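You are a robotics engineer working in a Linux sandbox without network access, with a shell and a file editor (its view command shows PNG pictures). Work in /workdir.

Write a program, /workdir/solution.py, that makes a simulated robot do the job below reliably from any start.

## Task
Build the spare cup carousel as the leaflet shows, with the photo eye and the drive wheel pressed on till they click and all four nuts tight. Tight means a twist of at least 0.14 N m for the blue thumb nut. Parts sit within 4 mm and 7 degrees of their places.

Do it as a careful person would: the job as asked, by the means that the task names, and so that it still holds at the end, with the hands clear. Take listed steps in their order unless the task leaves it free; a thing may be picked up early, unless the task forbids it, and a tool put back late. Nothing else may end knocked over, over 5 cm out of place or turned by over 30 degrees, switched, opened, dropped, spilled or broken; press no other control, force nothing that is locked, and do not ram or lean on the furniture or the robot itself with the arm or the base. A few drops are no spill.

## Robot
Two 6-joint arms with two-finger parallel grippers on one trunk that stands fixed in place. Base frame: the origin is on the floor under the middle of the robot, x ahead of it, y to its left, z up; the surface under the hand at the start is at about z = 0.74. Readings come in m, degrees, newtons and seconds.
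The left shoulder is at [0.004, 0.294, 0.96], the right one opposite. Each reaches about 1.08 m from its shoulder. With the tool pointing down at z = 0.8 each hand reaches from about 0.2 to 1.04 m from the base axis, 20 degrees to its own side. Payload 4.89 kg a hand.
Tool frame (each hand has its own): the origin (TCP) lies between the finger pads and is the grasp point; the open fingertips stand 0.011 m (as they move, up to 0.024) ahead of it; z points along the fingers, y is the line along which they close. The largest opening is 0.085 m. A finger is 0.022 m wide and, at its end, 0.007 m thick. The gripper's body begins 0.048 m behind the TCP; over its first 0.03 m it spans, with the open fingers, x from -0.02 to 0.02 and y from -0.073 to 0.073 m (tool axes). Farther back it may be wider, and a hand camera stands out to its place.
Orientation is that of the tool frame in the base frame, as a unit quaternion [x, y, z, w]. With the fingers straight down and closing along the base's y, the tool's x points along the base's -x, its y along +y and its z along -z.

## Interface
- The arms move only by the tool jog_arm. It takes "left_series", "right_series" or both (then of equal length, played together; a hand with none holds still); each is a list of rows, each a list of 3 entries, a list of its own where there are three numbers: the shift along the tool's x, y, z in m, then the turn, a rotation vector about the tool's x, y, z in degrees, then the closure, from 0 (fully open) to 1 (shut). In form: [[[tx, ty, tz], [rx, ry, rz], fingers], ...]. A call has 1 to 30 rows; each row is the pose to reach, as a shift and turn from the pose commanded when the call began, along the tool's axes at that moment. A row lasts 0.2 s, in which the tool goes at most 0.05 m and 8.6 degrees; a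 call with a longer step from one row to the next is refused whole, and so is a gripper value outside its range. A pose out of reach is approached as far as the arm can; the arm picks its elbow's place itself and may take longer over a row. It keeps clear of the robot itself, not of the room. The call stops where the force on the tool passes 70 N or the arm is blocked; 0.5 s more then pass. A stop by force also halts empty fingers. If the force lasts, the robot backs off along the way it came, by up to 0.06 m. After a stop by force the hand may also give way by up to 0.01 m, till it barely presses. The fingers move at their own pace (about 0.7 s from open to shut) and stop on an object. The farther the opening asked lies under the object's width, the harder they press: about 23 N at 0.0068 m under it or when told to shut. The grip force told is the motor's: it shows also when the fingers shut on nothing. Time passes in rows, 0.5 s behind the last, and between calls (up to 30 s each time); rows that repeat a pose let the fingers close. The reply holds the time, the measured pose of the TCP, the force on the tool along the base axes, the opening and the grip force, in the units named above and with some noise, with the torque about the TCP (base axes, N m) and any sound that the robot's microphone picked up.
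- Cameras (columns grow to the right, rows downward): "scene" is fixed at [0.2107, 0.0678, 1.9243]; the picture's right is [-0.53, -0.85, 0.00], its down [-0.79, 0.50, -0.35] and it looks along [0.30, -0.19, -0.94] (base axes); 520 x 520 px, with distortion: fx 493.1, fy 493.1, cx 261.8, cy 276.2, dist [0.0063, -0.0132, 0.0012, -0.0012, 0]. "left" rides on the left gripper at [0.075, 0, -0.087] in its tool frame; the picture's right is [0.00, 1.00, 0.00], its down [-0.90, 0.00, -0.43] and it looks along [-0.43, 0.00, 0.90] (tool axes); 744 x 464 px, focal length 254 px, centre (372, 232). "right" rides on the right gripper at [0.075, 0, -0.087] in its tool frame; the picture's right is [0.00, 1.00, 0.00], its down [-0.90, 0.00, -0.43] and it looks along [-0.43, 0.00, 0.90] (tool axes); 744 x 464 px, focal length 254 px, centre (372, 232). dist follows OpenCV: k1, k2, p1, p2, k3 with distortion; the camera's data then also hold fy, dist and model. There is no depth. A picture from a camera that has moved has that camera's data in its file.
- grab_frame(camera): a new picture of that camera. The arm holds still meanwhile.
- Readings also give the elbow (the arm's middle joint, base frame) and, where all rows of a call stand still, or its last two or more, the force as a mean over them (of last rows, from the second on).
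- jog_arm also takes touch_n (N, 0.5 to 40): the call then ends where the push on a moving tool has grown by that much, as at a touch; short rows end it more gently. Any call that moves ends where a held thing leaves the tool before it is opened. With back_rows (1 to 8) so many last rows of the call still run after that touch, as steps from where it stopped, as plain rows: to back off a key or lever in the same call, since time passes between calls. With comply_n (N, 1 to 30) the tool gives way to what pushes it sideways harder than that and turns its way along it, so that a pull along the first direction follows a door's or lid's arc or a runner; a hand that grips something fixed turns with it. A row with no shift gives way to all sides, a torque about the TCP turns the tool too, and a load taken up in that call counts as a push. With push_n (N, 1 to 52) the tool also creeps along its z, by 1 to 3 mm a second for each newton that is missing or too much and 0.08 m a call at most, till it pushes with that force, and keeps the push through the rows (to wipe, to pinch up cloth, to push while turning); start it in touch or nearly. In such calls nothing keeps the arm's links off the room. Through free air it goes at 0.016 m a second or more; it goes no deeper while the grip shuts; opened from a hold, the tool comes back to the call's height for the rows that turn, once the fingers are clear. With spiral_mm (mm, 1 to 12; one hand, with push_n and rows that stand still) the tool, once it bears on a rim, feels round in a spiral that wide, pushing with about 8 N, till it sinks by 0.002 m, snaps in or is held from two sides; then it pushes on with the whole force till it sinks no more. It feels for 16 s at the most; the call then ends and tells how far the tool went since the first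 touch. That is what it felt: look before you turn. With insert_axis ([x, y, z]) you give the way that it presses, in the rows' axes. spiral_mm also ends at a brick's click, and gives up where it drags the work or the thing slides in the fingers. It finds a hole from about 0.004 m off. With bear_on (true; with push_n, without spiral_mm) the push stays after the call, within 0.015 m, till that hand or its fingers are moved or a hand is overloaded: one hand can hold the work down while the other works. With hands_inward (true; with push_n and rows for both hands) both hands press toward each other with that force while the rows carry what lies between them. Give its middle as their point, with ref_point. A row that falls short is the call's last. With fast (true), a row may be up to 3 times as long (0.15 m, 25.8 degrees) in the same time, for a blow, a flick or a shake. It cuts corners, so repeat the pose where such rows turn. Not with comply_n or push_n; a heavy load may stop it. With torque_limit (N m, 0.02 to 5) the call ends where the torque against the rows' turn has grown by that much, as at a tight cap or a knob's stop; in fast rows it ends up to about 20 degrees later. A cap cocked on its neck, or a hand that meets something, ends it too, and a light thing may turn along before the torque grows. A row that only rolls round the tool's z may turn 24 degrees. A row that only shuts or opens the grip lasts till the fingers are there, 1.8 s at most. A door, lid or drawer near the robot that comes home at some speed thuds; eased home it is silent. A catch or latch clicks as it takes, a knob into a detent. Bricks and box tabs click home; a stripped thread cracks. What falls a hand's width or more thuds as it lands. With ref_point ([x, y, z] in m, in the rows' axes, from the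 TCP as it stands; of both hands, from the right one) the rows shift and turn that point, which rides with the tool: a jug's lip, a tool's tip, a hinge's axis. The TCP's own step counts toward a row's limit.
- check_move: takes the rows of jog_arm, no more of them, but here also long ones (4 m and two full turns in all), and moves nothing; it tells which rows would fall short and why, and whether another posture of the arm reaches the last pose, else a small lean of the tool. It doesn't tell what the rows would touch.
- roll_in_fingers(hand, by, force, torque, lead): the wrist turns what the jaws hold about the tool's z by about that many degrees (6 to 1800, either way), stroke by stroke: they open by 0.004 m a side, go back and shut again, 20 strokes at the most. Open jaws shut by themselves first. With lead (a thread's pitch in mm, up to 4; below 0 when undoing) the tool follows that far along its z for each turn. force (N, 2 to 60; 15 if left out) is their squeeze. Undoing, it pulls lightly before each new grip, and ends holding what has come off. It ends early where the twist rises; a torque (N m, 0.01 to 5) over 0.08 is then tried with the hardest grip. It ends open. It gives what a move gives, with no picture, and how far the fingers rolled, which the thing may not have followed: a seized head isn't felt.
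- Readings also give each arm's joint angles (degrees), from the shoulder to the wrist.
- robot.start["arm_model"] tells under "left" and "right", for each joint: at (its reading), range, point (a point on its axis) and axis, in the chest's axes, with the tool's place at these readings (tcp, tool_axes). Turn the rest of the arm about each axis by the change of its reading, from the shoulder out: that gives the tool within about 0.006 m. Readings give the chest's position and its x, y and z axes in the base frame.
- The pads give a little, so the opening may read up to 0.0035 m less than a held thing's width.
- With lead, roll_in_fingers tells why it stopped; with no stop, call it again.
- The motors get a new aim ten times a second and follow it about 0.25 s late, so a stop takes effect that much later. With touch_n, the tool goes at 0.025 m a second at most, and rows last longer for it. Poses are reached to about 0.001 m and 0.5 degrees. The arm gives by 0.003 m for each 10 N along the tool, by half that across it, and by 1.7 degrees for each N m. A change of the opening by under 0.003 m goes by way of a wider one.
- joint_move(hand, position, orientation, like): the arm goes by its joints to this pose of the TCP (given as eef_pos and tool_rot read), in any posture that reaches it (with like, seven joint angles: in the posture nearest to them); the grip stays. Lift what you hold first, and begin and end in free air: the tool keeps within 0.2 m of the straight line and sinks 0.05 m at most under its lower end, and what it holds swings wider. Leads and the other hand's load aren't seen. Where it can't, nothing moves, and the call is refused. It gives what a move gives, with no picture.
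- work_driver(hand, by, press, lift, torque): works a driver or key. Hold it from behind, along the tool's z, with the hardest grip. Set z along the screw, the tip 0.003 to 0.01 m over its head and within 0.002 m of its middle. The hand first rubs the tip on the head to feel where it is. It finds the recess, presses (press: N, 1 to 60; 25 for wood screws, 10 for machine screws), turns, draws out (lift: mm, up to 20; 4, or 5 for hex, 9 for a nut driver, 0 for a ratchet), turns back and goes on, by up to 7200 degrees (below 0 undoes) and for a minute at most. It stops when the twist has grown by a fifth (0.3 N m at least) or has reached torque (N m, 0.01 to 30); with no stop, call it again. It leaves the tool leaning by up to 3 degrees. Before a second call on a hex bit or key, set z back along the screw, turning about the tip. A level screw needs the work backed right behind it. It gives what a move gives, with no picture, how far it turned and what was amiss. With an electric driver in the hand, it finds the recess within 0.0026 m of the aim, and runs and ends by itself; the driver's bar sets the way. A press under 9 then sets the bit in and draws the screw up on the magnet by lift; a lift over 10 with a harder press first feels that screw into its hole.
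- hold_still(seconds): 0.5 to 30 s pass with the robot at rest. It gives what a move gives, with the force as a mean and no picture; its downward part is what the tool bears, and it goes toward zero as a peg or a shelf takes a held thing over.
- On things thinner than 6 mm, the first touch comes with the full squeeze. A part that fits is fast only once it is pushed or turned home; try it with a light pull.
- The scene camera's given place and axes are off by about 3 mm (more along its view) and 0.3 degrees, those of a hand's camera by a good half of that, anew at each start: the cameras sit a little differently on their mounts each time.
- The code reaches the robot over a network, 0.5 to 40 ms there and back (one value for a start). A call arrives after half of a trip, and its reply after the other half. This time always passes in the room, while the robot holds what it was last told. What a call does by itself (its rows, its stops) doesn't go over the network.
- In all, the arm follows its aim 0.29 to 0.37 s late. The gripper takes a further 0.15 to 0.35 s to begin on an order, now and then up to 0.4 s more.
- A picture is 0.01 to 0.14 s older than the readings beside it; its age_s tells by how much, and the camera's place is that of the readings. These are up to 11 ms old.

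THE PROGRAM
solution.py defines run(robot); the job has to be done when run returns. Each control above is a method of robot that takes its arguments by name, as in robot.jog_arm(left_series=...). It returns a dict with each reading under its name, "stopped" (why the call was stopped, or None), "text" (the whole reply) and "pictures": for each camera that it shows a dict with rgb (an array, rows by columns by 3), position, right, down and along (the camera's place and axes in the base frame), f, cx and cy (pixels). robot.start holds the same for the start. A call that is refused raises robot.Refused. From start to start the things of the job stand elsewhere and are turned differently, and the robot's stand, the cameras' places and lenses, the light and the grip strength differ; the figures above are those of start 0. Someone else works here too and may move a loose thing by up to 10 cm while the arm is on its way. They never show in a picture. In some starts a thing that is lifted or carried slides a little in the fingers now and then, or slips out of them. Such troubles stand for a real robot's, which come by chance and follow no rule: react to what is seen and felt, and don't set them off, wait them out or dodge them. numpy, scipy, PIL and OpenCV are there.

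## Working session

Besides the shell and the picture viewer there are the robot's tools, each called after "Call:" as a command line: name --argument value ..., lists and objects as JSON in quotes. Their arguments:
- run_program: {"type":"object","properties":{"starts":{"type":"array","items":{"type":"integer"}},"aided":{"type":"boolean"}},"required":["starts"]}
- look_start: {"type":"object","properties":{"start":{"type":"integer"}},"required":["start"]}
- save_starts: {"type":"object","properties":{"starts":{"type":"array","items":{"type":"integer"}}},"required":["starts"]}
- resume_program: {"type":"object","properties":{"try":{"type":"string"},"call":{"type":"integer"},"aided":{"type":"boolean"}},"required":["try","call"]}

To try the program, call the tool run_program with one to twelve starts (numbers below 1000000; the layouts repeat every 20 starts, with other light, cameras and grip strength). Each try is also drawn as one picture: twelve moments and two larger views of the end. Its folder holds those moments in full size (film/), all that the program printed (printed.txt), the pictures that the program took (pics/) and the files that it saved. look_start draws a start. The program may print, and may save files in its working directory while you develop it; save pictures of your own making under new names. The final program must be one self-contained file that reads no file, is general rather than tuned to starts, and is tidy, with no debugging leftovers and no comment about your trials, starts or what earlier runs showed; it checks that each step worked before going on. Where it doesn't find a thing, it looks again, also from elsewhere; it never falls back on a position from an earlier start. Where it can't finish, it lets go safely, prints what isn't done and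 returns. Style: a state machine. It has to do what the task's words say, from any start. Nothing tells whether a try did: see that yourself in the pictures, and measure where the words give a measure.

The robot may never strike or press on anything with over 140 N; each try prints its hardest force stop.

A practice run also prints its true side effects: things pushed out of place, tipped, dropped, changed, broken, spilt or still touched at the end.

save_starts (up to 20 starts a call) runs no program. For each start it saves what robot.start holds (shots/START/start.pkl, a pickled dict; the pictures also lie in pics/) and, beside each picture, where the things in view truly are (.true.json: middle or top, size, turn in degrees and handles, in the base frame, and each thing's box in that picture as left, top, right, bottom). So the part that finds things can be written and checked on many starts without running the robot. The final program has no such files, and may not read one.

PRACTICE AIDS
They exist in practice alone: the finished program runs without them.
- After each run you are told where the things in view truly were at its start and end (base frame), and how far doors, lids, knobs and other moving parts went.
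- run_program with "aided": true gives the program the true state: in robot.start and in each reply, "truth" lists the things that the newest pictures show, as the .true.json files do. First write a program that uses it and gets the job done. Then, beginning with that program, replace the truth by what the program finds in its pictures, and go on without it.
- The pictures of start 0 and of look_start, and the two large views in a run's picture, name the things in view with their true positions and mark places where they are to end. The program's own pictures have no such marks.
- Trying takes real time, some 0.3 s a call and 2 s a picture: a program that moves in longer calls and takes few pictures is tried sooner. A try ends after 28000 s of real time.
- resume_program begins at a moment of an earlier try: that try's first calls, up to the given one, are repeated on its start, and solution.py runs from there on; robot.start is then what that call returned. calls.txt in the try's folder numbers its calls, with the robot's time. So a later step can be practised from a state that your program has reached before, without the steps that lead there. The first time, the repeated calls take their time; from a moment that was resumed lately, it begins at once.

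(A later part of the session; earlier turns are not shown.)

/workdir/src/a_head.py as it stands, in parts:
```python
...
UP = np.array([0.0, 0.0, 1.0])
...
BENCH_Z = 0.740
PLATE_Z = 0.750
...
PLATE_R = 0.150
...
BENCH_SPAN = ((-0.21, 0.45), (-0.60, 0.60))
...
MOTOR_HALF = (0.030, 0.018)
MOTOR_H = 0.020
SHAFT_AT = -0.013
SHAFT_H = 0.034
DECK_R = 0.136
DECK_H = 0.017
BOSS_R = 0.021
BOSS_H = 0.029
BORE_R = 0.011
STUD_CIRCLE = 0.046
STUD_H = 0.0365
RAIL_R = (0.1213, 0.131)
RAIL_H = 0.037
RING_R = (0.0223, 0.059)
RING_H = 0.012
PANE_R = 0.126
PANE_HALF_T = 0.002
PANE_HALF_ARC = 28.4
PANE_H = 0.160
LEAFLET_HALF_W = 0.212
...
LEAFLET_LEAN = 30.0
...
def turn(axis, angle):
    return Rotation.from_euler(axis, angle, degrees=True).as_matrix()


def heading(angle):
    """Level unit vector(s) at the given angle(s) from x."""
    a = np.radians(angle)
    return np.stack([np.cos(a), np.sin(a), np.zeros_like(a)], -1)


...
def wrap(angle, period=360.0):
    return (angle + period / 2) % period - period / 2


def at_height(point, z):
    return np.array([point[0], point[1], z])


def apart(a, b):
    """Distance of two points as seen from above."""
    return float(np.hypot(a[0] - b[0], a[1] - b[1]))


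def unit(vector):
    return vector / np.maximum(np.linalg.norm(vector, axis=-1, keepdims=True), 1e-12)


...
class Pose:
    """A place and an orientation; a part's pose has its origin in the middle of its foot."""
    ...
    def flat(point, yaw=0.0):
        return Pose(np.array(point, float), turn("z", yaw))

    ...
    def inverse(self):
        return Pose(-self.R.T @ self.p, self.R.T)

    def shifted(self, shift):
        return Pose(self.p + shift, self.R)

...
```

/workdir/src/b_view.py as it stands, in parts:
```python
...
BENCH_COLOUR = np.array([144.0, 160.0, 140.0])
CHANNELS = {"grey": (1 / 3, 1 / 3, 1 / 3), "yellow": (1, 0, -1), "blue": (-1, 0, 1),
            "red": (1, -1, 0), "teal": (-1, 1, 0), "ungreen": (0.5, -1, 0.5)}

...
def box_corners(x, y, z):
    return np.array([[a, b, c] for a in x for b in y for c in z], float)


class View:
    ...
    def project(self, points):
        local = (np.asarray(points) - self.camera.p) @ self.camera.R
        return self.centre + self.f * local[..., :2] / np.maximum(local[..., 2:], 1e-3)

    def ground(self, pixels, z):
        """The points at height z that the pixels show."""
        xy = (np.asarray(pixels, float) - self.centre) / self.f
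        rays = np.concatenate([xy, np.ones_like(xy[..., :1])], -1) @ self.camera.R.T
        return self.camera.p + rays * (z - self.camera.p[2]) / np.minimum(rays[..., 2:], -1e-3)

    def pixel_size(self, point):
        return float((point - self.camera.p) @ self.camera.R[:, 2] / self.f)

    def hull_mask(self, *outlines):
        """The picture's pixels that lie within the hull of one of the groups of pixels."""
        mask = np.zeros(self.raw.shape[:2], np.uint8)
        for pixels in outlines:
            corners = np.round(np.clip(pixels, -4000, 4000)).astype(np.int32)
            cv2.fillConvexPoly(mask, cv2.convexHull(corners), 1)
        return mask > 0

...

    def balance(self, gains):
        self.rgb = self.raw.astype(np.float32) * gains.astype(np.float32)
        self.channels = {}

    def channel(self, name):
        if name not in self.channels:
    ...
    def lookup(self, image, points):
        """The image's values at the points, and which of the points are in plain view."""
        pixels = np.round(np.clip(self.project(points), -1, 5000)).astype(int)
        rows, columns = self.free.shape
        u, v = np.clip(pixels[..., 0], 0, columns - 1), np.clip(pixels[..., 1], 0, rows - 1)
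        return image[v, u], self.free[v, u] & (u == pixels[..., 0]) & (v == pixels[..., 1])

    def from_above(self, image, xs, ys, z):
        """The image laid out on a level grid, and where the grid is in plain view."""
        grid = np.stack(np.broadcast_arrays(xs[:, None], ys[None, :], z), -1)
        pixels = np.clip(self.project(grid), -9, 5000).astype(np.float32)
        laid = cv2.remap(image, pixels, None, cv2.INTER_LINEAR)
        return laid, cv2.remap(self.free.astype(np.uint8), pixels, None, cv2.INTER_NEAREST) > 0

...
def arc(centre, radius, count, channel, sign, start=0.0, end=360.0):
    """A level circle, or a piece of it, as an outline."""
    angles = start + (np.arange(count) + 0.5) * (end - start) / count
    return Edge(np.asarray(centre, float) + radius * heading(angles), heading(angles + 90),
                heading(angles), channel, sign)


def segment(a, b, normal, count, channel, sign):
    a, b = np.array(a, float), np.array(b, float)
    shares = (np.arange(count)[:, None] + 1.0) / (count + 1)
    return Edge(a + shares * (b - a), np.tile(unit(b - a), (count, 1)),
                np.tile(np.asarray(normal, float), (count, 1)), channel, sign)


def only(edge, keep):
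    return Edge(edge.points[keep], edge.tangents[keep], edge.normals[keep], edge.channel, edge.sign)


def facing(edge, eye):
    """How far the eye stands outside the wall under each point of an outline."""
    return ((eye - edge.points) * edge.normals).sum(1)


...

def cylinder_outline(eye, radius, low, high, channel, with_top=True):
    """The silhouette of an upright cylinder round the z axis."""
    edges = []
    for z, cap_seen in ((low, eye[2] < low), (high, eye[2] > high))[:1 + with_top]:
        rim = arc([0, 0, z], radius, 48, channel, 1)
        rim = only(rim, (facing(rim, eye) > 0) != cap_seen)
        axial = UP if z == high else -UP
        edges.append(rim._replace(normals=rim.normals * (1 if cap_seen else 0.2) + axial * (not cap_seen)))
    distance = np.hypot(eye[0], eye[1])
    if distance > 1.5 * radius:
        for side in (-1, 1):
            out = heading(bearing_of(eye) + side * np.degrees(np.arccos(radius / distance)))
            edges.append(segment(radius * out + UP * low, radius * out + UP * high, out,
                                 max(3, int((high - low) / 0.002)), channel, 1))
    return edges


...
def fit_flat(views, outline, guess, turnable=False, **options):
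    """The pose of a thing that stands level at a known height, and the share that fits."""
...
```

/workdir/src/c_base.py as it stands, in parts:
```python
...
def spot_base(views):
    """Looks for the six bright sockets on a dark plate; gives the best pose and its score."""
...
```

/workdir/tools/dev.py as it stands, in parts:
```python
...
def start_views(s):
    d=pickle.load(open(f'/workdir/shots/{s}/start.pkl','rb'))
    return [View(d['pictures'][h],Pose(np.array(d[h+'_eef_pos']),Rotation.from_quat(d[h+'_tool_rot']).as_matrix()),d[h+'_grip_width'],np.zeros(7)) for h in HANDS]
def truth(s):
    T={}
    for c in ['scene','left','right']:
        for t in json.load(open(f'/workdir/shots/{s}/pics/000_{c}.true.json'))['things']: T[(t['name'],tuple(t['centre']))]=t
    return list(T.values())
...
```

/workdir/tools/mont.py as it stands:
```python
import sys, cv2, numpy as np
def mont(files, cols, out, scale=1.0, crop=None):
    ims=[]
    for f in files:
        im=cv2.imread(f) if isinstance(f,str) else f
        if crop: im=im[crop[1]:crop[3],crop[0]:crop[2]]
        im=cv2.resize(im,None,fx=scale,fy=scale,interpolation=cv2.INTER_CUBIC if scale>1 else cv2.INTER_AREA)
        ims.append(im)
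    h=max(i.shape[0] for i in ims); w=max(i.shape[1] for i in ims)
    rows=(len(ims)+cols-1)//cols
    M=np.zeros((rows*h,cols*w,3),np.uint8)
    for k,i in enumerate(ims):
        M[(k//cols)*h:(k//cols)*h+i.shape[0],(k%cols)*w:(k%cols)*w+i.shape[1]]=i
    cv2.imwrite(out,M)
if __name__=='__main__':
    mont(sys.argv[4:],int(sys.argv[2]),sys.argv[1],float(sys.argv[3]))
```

View /workdir/view/a.png

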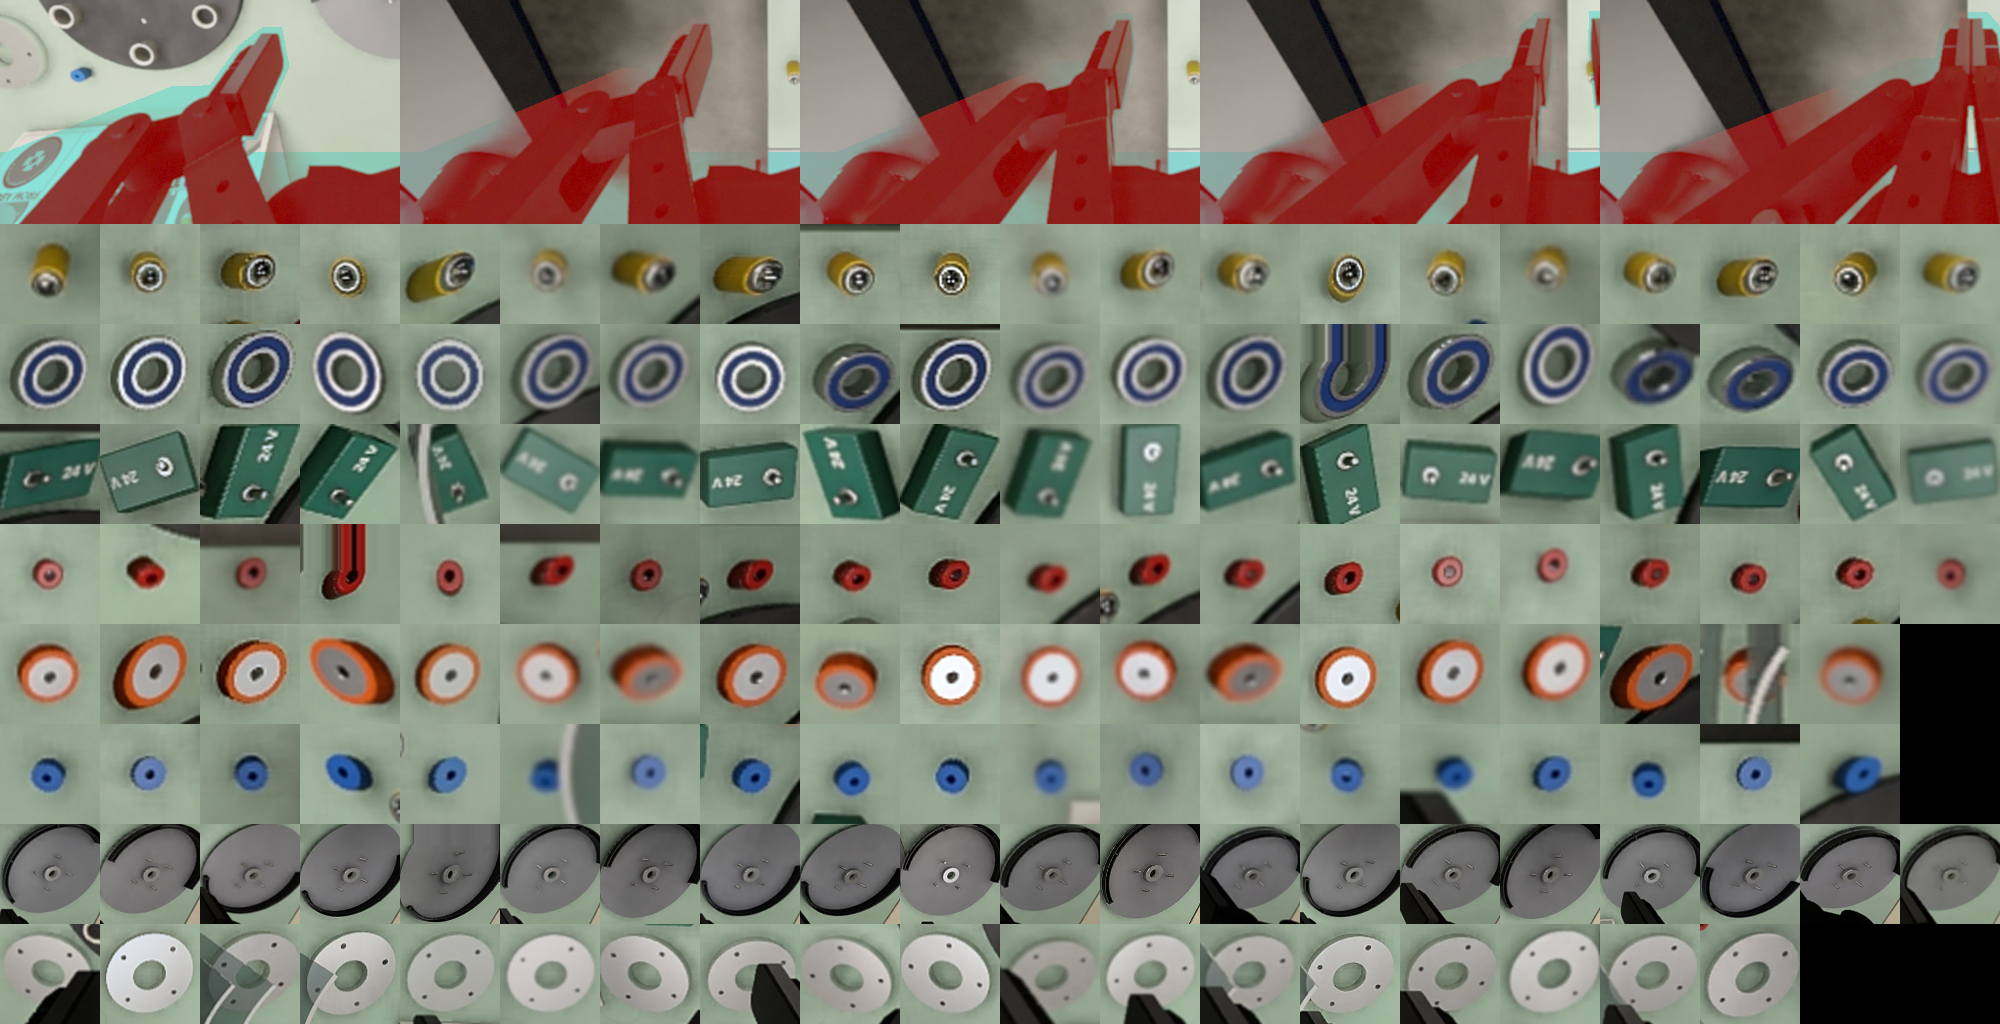

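```bash
cd /workdir/src; cat > d_parts.py <<'E'

# ---------------------------------------------------------------- the parts

STUDS = STUD_CIRCLE * heading(45.0 + np.arange(4) * 90.0)


def roller_outline(eye):
    collar = arc([0, 0, 0.028], 0.0108, 36, "yellow", -1)
    return cylinder_outline(eye, 0.012, 0.0005, 0.027, "yellow", with_top=False) + [
        only(collar, facing(collar, eye) > -0.01 - 0.1 * np.hypot(eye[0], eye[1]) ** 0.5 * (np.hypot(eye[0], eye[1]) < 0.03) * 9)]


def bearing_outline(eye):
    return [arc([0, 0, 0.014], 0.0197, 48, "blue", 1), arc([0, 0, 0.014], 0.0137, 36, "blue", -1)]


def eye_outline(eye):
    return cylinder_outline(eye, 0.0092, 0.0005, 0.013, "red") + [arc([0, 0, 0.0135], 0.004, 16, "red", -1)]


def wheel_outline(eye):
    return cylinder_outline(eye, 0.0198, 0.001, 0.013, "red") + [arc([0, 0, 0.014], 0.0152, 40, "red", -1)]


def nut_outline(eye):
    return cylinder_outline(eye, 0.0105, 0.0, 0.014, "blue") + [arc([0, 0, 0.014], 0.0033, 14, "grey", -1)]


def motor_outline(eye):
    """The motor's x runs along its length, from the shaft to the label."""
    corners = np.array([[1, -1, 0], [1, 1, 0], [-1, 1, 0], [-1, -1, 0]]) * (*MOTOR_HALF, 0)
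    edges = []
    for k in range(4):
        a, b, out = corners[k], corners[(k + 1) % 4], heading(90.0 * k)
        seen = (eye - a) @ out > 0
        z = UP * (0.0005 if seen else MOTOR_H - 0.0005)
        for channel, sign in (("grey", 0), ("teal", 1)):
            edges.append(segment(a + z, b + z, out - UP * seen, 10 + 6 * (k % 2), channel, sign))
    return edges


def deck_outline(eye):
    """The deck's x points to the middle of its rail."""
    rim = arc(UP * DECK_H, DECK_R - 0.0004, 40, "grey", 0, 95, 265)
    rail = arc(UP * DECK_H, RAIL_R[0], 50, "grey", 1, -86, 86)
    edges = [only(rim, facing(rim, eye) < -0.01), only(rail, facing(rail, eye) < -0.01),
             arc(UP * BOSS_H, BORE_R, 20, "grey", -1)]
    boss = arc(UP * BOSS_H, BOSS_R, 30, "grey", 0)
    edges.append(only(boss, facing(boss, eye) < 0))
    for side in (-1, 1):
        z = DECK_H if eye[0] < -0.002 else RAIL_H
        edges.append(segment([-0.002, side * 0.121, z], [-0.002, side * 0.131, z], [-1, 0, 0], 8, "grey", -1))
        inner = [-0.002, side * (0.120 if eye[0] > -0.002 else 0.132)]
        edges.append(segment([*inner, DECK_H], [*inner, RAIL_H], [-1, 0, 0], 8, "grey", -1))
    return edges


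def ring_outline(eye):
    outer = arc(UP * RING_H, RING_R[1], 60, "pale", 1)
    inner = arc(UP * RING_H, RING_R[0], 36, "pale", -1)
    holes = [arc(stud + UP * RING_H, 0.0035, 12, "grey", -1) for stud in STUDS]
    return [only(outer, facing(outer, eye) < 0), only(inner, facing(inner, eye) > 0)] + holes


def pane_outline(eye):
    """A pane's origin is under its middle, and its x points out of its convex side."""
    centre = np.array([-PANE_R, 0, PANE_H])
    edges = [arc(centre, PANE_R + side * PANE_HALF_T, 36, "pale", side, 1 - PANE_HALF_ARC, PANE_HALF_ARC - 1)
             for side in (-1, 1)]
    for side in (-1, 1):
        out = heading(side * PANE_HALF_ARC)
        edges.append(segment(centre + (PANE_R - 0.0015) * out, centre + (PANE_R + 0.0015) * out,
                             heading(side * (PANE_HALF_ARC + 90)), 4, "pale", 1))
    return edges


def columns(points, radius, top):
    """Upright cylinders as rows of x, y, z of the top, radius."""
    points = np.atleast_2d(points)
    return np.column_stack([points[:, :2], np.full(len(points), top), np.full(len(points), radius)])


def round_shape(radius, top):
    return columns(np.zeros(3), radius, top)


PANE_LINE = PANE_R * (heading(np.linspace(-1, 1, 21) * (PANE_HALF_ARC - 0.8)) - heading(0.0))


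@dataclass(eq=False)
class Kind:
    """A sort of part.  gap is how high over its foot the fingertips end when they hold it."""
    name: str
    count: int
    outline: callable
    shape: np.ndarray
    width: float
    gap: float
    colour: str = None
    period: float = 0.0

    @property
    def height(self):
        return float(self.shape[:, 2].max())

    @property
    def radius(self):
        return float((np.hypot(self.shape[:, 0], self.shape[:, 1]) + self.shape[:, 3]).max())


ROLLER = Kind("ball roller", 6, roller_outline, round_shape(0.012, 0.040), 0.024, 0.018, "yellow")
BEARING = Kind("bearing", 1, bearing_outline, round_shape(0.0235, 0.014), 0.047, 0.0025, "blue")
EYE = Kind("photo eye", 1, eye_outline, round_shape(0.0093, 0.0135), 0.0185, 0.0025, "red")
WHEEL = Kind("drive wheel", 1, wheel_outline, round_shape(0.020, 0.014), 0.040, 0.0025, "red")
NUT = Kind("thumb nut", 4, nut_outline, round_shape(0.0108, 0.014), 0.021, 0.003, "blue")
MOTOR = Kind("gear motor", 1, motor_outline, np.vstack([
    columns(box_corners((-0.012, 0, 0.012), (0,), (0,)), 0.018, MOTOR_H),
    columns(box_corners((-0.025, 0.025), (-0.013, 0.013), (0,)), 0.006, MOTOR_H),
    columns([SHAFT_AT, 0, 0], 0.003, SHAFT_H)]), 0.036, 0.0115, "teal", 360.0)
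DECK = Kind("deck", 1, deck_outline, np.vstack([
    round_shape(DECK_R, DECK_H), round_shape(BOSS_R, BOSS_H), columns(STUDS, 0.003, STUD_H),
    columns(PANE_R * heading(np.linspace(-90, 90, 46)), 0.007, RAIL_H)]), 0.042, DECK_H + 0.002, period=360.0)
RING = Kind("hub ring", 1, ring_outline, round_shape(RING_R[1], RING_H), 0.0396, 0.003, period=90.0)
PANE = Kind("drum pane", 3, pane_outline, columns(PANE_LINE, 0.0035, PANE_H), 0.004, PANE_H - 0.034, period=360.0)
SMALL_KINDS = (ROLLER, BEARING, EYE, MOTOR, WHEEL, NUT)


@dataclass(eq=False)
class Thing:
    """A part where it was last seen, and how large a pixel was there."""
    kind: Kind
    pose: Pose
    blur: float = 0.0

    def columns(self):
        shape = self.kind.shape
        return np.column_stack([self.pose @ shape[:, :3], shape[:, 3]])

E
python3 - <<'E'
p='/workdir/src/d_parts.py'; s=open(p).read()
a=s.index('def roller_outline'); b=s.index('def bearing_outline')
s=s[:a]+'''def roller_outline(eye):
    collar = arc([0, 0, 0.028], 0.0108, 36, "yellow", -1)
    if np.hypot(eye[0], eye[1]) > 0.2 * eye[2]:
        collar = only(collar, facing(collar, eye) > 0)
    return cylinder_outline(eye, 0.012, 0.0005, 0.027, "yellow") + [collar]


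'''+s[b:]
open(p,'w').write(s)
p='/workdir/src/b_view.py'; s=open(p).read()
s=s.replace('"ungreen": (0.5, -1, 0.5)}','"pale": (1.2, -1, 0.8)}')
s=s.replace("channel, with_top=True):","channel):").replace("(high, eye[2] > high))[:1 + with_top]:","(high, eye[2] > high)):")
s=s.replace('''        rim = only(rim, (facing(rim, eye) > 0) != cap_seen)
        axial = UP if z == high else -UP
        edges.append(rim._replace(normals=rim.normals * (1 if cap_seen else 0.2) + axial * (not cap_seen)))
''','''        edges.append(only(rim, (facing(rim, eye) > 0) != cap_seen))
''')
s=s.replace('''    def balance(self, gains):
        self.rgb = self.raw.astype(np.float32) * gains.astype(np.float32)
        self.channels = {}
''','''    def balance(self, gains):
        self.gains = gains
        self.rgb = self.raw.astype(np.float32) * gains.astype(np.float32)
        self.channels = {}
''')
open(p,'w').write(s)
s=open('/workdir/src/d_parts.py').read().replace("out - UP * seen,","out,"); open('/workdir/src/d_parts.py','w').write(s)
E
cat > e_find.py <<'E'

# ---------------------------------------------------------------- finding things

def bench_gains(view, base, known):
    """Gains that give the bench its proper colour and brightness."""
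    xs, ys = (np.arange(low + 0.02, high - 0.02, 0.006) for low, high in BENCH_SPAN)
    grid = np.stack(np.broadcast_arrays(xs[:, None], ys[None, :], BENCH_Z), -1)
    colours, seen = view.lookup(view.raw, base @ grid)
    colours = colours[seen & (np.hypot(grid[..., 0], grid[..., 1]) > PLATE_R)].astype(float)
    colours = colours[(colours[:, 1] > 70) & (colours[:, 1] < 250)]
    if known is None:
        greenness = colours[:, 1] / (colours[:, 0] + colours[:, 2] + 1)
        low, high = np.percentile(greenness, [55, 85])
        return BENCH_COLOUR / np.median(colours[(greenness >= low) & (greenness <= high)], 0)
    shares = unit(colours * known)
    bench = colours[np.linalg.norm(shares - unit(BENCH_COLOUR), axis=1) < 0.03]
    return BENCH_COLOUR / np.median(bench, 0) if len(bench) > 400 else known


def colour_masks(view):
    smooth = cv2.GaussianBlur(view.rgb, (0, 0), 0.7)
    hue, saturation, value = cv2.split(cv2.cvtColor(smooth / 255, cv2.COLOR_RGB2HSV))
    chroma = saturation * value * 255
    masks = {"yellow": (hue > 34) & (hue < 72) & (saturation > 0.40) & (chroma > 20),
             "red": ((hue < 30) | (hue > 335)) & (saturation > 0.25) & (chroma > 28),
             "blue": (hue > 195) & (hue < 250) & (saturation > 0.27) & (chroma > 20),
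             "teal": (hue > 135) & (hue < 180) & (saturation > 0.2) & (chroma > 14)}
    return {name: mask & view.free for name, mask in masks.items()}


def blobs(mask):
    """The hulls of the mask's patches."""
    closed = cv2.morphologyEx(mask.astype(np.uint8), cv2.MORPH_CLOSE, np.ones((3, 3)))
    contours = cv2.findContours(closed, cv2.RETR_EXTERNAL, cv2.CHAIN_APPROX_SIMPLE)[0]
    return [cv2.convexHull(contour)[:, 0] for contour in contours if cv2.contourArea(contour) > 16]


def footprint(view, hull, z):
    """The middle, the short and long side, and the long side's heading of a patch at height z."""
    points = view.ground(hull, z)[:, :2].astype(np.float32)
    middle, sides, angle = cv2.minAreaRect(points * 1000)
    return at_height(np.array(middle) / 1000, z), min(sides) / 1000, max(sides) / 1000, \
        angle + 90 * (sides[1] > sides[0])


def motor_end(view, pose):
    """The motor's pose turned so that the shaft is at its proper end; None if that can't be told."""
    def greyness(x):
        patch = box_corners(x + np.linspace(-0.003, 0.003, 5), np.linspace(-0.005, 0.005, 7), (MOTOR_H + 0.001,))
        colours = view.lookup(view.rgb, pose @ patch)[0]
        return float(np.mean((colours[:, 0] + 5) / (colours[:, 1] + 5)))

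    lead = greyness(SHAFT_AT + 0.002) - greyness(-SHAFT_AT - 0.002) + greyness(0.025) - greyness(-0.025)
    if abs(lead) < 0.03:
        return None
    return Pose.flat(pose.p, pose.yaw + 180 * (lead < 0))


def fit_small(view, kind, guess):
    """A small upright part near the guess, or None."""
    pose, share = fit_flat([view], kind.outline, guess, kind.period > 0, reaches=(5, 2.5, 1.5), least=5)
    if kind is MOTOR and share > 0.45:
        pose = motor_end(view, pose)
    return Thing(kind, pose, view.pixel_size(pose.p)) if pose and share > 0.45 else None


def spot_small(view, masks, floor_at, kinds=SMALL_KINDS):
    """The small upright parts in a picture; floor_at(point) is the height that they stand at."""
    found = []
    for colour, mask in masks.items():
        for hull in blobs(mask):
            for kind in kinds:
                if kind.colour != colour:
                    continue
                middle = {ROLLER: 0.014, BEARING: 0.014, MOTOR: 0.010}.get(kind, 0.007)
                floor = floor_at(footprint(view, hull, BENCH_Z + middle)[0])
                if floor is None:
                    continue
                centre, short, long, angle = footprint(view, hull, floor + middle)
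                size = 0.039 if kind is BEARING else kind.width
                slant = apart(centre, view.camera.p) / (view.camera.p[2] - centre[2])
                if slant > 1.6 or not 0.75 * size < short < 1.3 * size + 0.02 * slant * (kind is MOTOR):
                    continue
                if long > 2.5 * kind.radius + slant * kind.height:
                    continue
                thing = fit_small(view, kind, Pose.flat(at_height(centre, floor), angle * (kind is MOTOR)))
                if thing:
                    found.append(thing)
    return found


def neutral_image(view):
    """1 where the picture is grey or white, 0 where it is as green as the bench."""
    red, green, blue = cv2.split(cv2.GaussianBlur(view.rgb, (0, 0), 1.0))
    return np.clip(1.2 - 12 * (np.abs(green - (red + blue) / 2) + 0.5 * np.abs(red - blue)) / (green + 20), 0, 1)


def best_disc(view, base, image, z, bands, step):
    """Where round bands (inner radius, outer radius, weight) of an image add up best."""
    xs = np.arange(base.p[0] - 0.4, base.p[0] + 0.6, step)
    ys = np.arange(base.p[1] - 0.8, base.p[1] + 0.8, step)
    laid, seen = view.from_above(image, xs, ys, z)
    half = int(max(outer for _, outer, _ in bands) / step) + 1
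    radii = np.hypot(*np.mgrid[-half:half + 1, -half:half + 1]) * step
    score = np.zeros_like(laid)
    for inner, outer, weight in bands:
        kernel = ((radii >= inner) & (radii < outer)).astype(np.float32)
        kernel /= kernel.sum()
        cover = cv2.filter2D(seen.astype(np.float32), -1, kernel)
        mean = cv2.filter2D(laid * seen, -1, kernel) / np.maximum(cover, 1e-3)
        score += np.where(cover > 0.5, weight * mean, -9)
    i, j = np.unravel_index(score.argmax(), score.shape)
    return np.array([xs[i], ys[j], z]), float(score[i, j])


def darkest_turn(view, centre, points, period, step):
    """The turn about the centre that lays the points on the darkest pixels."""
    yaws = np.arange(0.0, period, step)
    grey, seen = view.lookup(view.channel("grey"), centre + np.stack([points @ turn("z", a).T for a in yaws]))
    grey = np.where(seen, grey - np.mean(grey[seen]), 0.0)
    return float(yaws[grey.sum(1).argmin()])


def fit_ring(view, centre):
    spots = (STUDS[:, None] + 0.0015 * heading(np.arange(6) * 60.0)).reshape(-1, 3) + UP * RING_H
    pose, _ = fit_flat([view], lambda eye: ring_outline(eye)[:2], Pose.flat(centre), reaches=(6, 3), least=5)
    guess = Pose.flat(pose.p, darkest_turn(view, pose.p, spots, 90.0, 1.0))
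    pose, share = fit_flat([view], ring_outline, guess, True, reaches=(3, 2, 1.5), least=4)
    return Thing(RING, pose, view.pixel_size(pose.p)) if share > 0.5 else None


def spot_ring(view, base):
    bright = np.clip((view.channel("grey") - 70) / 30, 0, 1)
    bands = ((0, 0.016, -0.6), (0.028, 0.054, 1.0), (0.066, 0.075, -0.6))
    centre, score = best_disc(view, base, neutral_image(view) * bright, BENCH_Z + RING_H, bands, 0.002)
    return fit_ring(view, at_height(centre, BENCH_Z)) if score > 0.3 else None


def fit_deck(view, centre, yaw=None):
    if yaw is None:
        rail = np.vstack([r * heading(np.linspace(-90, 90, 91)) for r in (0.122, 0.126)]) + UP * (DECK_H + 0.012)
        yaw = darkest_turn(view, centre, rail, 360.0, 1.0)
    pose, share = fit_flat([view], deck_outline, Pose.flat(centre, yaw), True, reaches=(8, 4, 2.5, 1.5), least=6)
    return Thing(DECK, pose, view.pixel_size(pose.p)) if share > 0.5 else None


def spot_deck(view, base):
    grey = view.channel("grey")
    image = neutral_image(view) * np.clip((grey - 45) / 25, 0, 1) * np.clip((190 - grey) / 25, 0, 1)
    for plate in (base @ (PLATE_R * heading(np.arange(0.0, 360, 10)) + UP * PLATE_Z),):
        image = image * ~view.hull_mask(view.project(plate))
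    bands = ((0.03, 0.105, 1.0), (0.105, 0.134, 0.3), (0.142, 0.16, -0.8))
    centre, score = best_disc(view, base, image.astype(np.float32), BENCH_Z + DECK_H, bands, 0.004)
    return fit_deck(view, at_height(centre, BENCH_Z)) if score > 0.6 else None


def match_pane(view, guess, span):
    """The pane's pose within span of the guess, judged by its pale top edge, and the contrast there."""
    xs, ys = np.arange(-span, span + 1e-6, 0.001), np.arange(-span, span + 1e-6, 0.002)
    shifts = box_corners(xs, ys, (0,))[:, None] + PANE_LINE + UP * PANE_H
    top, inside, outside = (view.lookup(view.channel("pale"), guess @ (shifts + [across, 0, 0]))
                            for across in (0, -0.005, 0.005))
    contrast = (np.clip(top[0] - np.maximum(inside[0], outside[0]), -20, 40) * top[1]).mean(1)
    return guess.shifted(guess.R @ (shifts[contrast.argmax(), 10] - UP * PANE_H)), float(contrast.max())


def fit_pane(view, guess, span=0.012):
    guess, contrast = match_pane(view, guess, span)
    pose, share = fit_flat([view], pane_outline, guess, True, reaches=(3, 2, 1.5), least=5)
    return Thing(PANE, pose, view.pixel_size(pose.p + UP * PANE_H)) if contrast > 4 and share > 0.5 else None


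def spot_leaflet(views, base):
    """The leaflet's pose: the middle of its lower edge, with x pointing behind it."""
    slope = np.array([np.sin(np.radians(LEAFLET_LEAN)), 0, np.cos(np.radians(LEAFLET_LEAN))])
    across = np.linspace(-1, 1, 15)[:, None] * [0, LEAFLET_HALF_W - 0.006, 0]
    sides = np.array([[0, -1, 0], [0, 1, 0]])[:, None]
    rising = np.linspace(0.01, 0.12, 6)[:, None] * slope
    paper = np.vstack([across + 0.005 * slope, *(rising + sides * (LEAFLET_HALF_W - 0.005))])
    bench = np.vstack([across - [0.008, 0, 0], *(rising + sides * (LEAFLET_HALF_W + 0.012))])
    origins = base @ box_corners(np.arange(0.16, 0.36, 0.004), np.arange(-0.25, 0.25, 0.006), (BENCH_Z,))
    images = [np.clip((view.channel("pale") - 120) / 50, 0, 1) for view in views]
    best = (None, 0.0)
    for yaw in base.yaw + np.arange(-18.0, 18.1, 3.0):
        score = 0.0
        for view, image in zip(views, images):
            on, off = (view.lookup(image, origins[:, None] + points @ turn("z", yaw).T) for points in (paper, bench))
            score = score + ((on[0] - off[0]) * on[1] * off[1]).mean(1)
        if score.max() > best[1]:
            best = (Pose.flat(origins[score.argmax()], yaw), float(score.max()))
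    return best

E
cd ..; cat > /tmp/t4.py <<'E'
exec(open('/workdir/tools/dev.py').read())
import collections
tm=collections.Counter(); errs={}
for s in range(20):
    V=start_views(s); base,_=fit_flat(V,base_outline,spot_base(V)[0],True,least=15); T=truth(s)
    def floor(p):
        q=base.inverse()@p
        return BENCH_Z if BENCH_SPAN[0][0]<q[0]<BENCH_SPAN[0][1] and abs(q[1])<0.6 else None
    F=[]; out=[]
    for v in V:
        v.balance(bench_gains(v,base,None)); g0=v.gains; v.balance(bench_gains(v,base,v.gains))
        t=time.time(); F+=spot_small(v,colour_masks(v),floor); tm['s']+=time.time()-t
        t=time.time(); F+=[x for x in(spot_ring(v,base),spot_deck(v,base)) if x]; tm['r']+=time.time()-t
    t=time.time(); lf,sc=spot_leaflet(V,base); tm['l']+=time.time()-t
    hit=set(); nuts=[]
    for f in F:
        k=f.kind.name.split()[-1]
        c=[(apart(f.pose.p,t['centre']),i) for i,t in enumerate(T) if t['name'].endswith(k)]
        d,i=min(c) if c else (9,0)
        if d<0.012:
            hit.add(i); ye=wrap(f.pose.yaw-T[i]['yaw']-(90 if k=='deck' else 0),f.kind.period) if f.kind.period else 0
            errs.setdefault(k,[]).append((d*1000,abs(ye)))
            if abs(ye)>3: out.append(f'yaw {k} {ye:.0f}')
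        elif k=='nut':
            if all(apart(f.pose.p,n)>0.012 for n in nuts): nuts.append(f.pose.p)
        else: out.append(f'FALSE {k} {(f.pose.p-base.p)[:2].round(3)}')
    miss=[t['name'].split()[-1] for i,t in enumerate(T) if i not in hit and 'pane' not in t['name']]
    print(s,'miss',miss,'othernuts',len(nuts),out,'leaf',(lf.p-base.p)[:2].round(3),round(lf.yaw),round(sc,2))
for k,e in errs.items(): e=np.array(e); print(k,len(e),np.median(e,0).round(1),e.max(0).round(1))
print(tm)
E
python3 /tmp/t4.py
```

```text
0 miss [] othernuts 3 [] leaf [0.228 0.074] 0 0.9
1 miss [] othernuts 3 [] leaf [ 0.264 -0.071] 9 1.28
2 miss ['roller'] othernuts 3 [] leaf [ 0.224 -0.094] 0 0.81
3 miss ['roller'] othernuts 3 [] leaf [ 0.276 -0.047] 0 0.95
4 miss ['roller', 'roller', 'deck'] othernuts 1 [] leaf [ 0.228 -0.046] -3 1.18
5 miss ['nut'] othernuts 3 [] leaf [0.232 0.116] 9 1.07
6 miss [] othernuts 3 [] leaf [0.268 0.044] 3 0.89
7 miss ['roller'] othernuts 3 [] leaf [ 0.216 -0.046] 6 0.93
8 miss ['roller'] othernuts 3 ['yaw motor -180'] leaf [ 0.244 -0.083] -3 0.65
9 miss [] othernuts 3 [] leaf [0.232 0.074] -3 0.78
10 miss [] othernuts 2 [] leaf [0.248 0.007] 0 0.95
11 miss ['roller'] othernuts 3 [] leaf [0.26  0.025] 0 1.03
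12 miss [] othernuts 3 [] leaf [ 0.248 -0.005] 3 1.05
13 miss ['roller', 'nut'] othernuts 3 [] leaf [0.232 0.056] 3 0.83
14 miss ['roller', 'roller', 'roller', 'roller', 'deck'] othernuts 3 [] leaf [0.244 0.063] 6 0.92
15 miss ['roller'] othernuts 2 [] leaf [0.22  0.122] 6 0.96
16 miss ['roller', 'roller', 'wheel'] othernuts 3 [] leaf [0.248 0.056] 6 1.0
17 miss [] othernuts 3 [] leaf [0.212 0.02 ] 0 0.88
18 miss ['wheel'] othernuts 3 [] leaf [ 0.264 -0.004] -6 0.78
19 miss ['roller', 'ring'] othernuts 2 [] leaf [ 0.252 -0.028] 6 0.8
roller 150 [3.5 0. ] [10.3  0. ]
wheel 34 [2.5 0. ] [7.4 0. ]
eye 37 [2.5 0. ] [4.9 0. ]
nut 31 [1.9 0. ] [9.8 0. ]
bearing 34 [2. 0.] [4.9 0. ]
motor 40 [2.3 0.3] [  6.4 179.8]
ring 32 [2.6 0.3] [5.  0.6]
deck 18 [4.1 0.4] [7.8 1.7]
Counter({'r': 8.514260292053223, 'l': 6.100511789321899, 's': 5.220665693283081})
```

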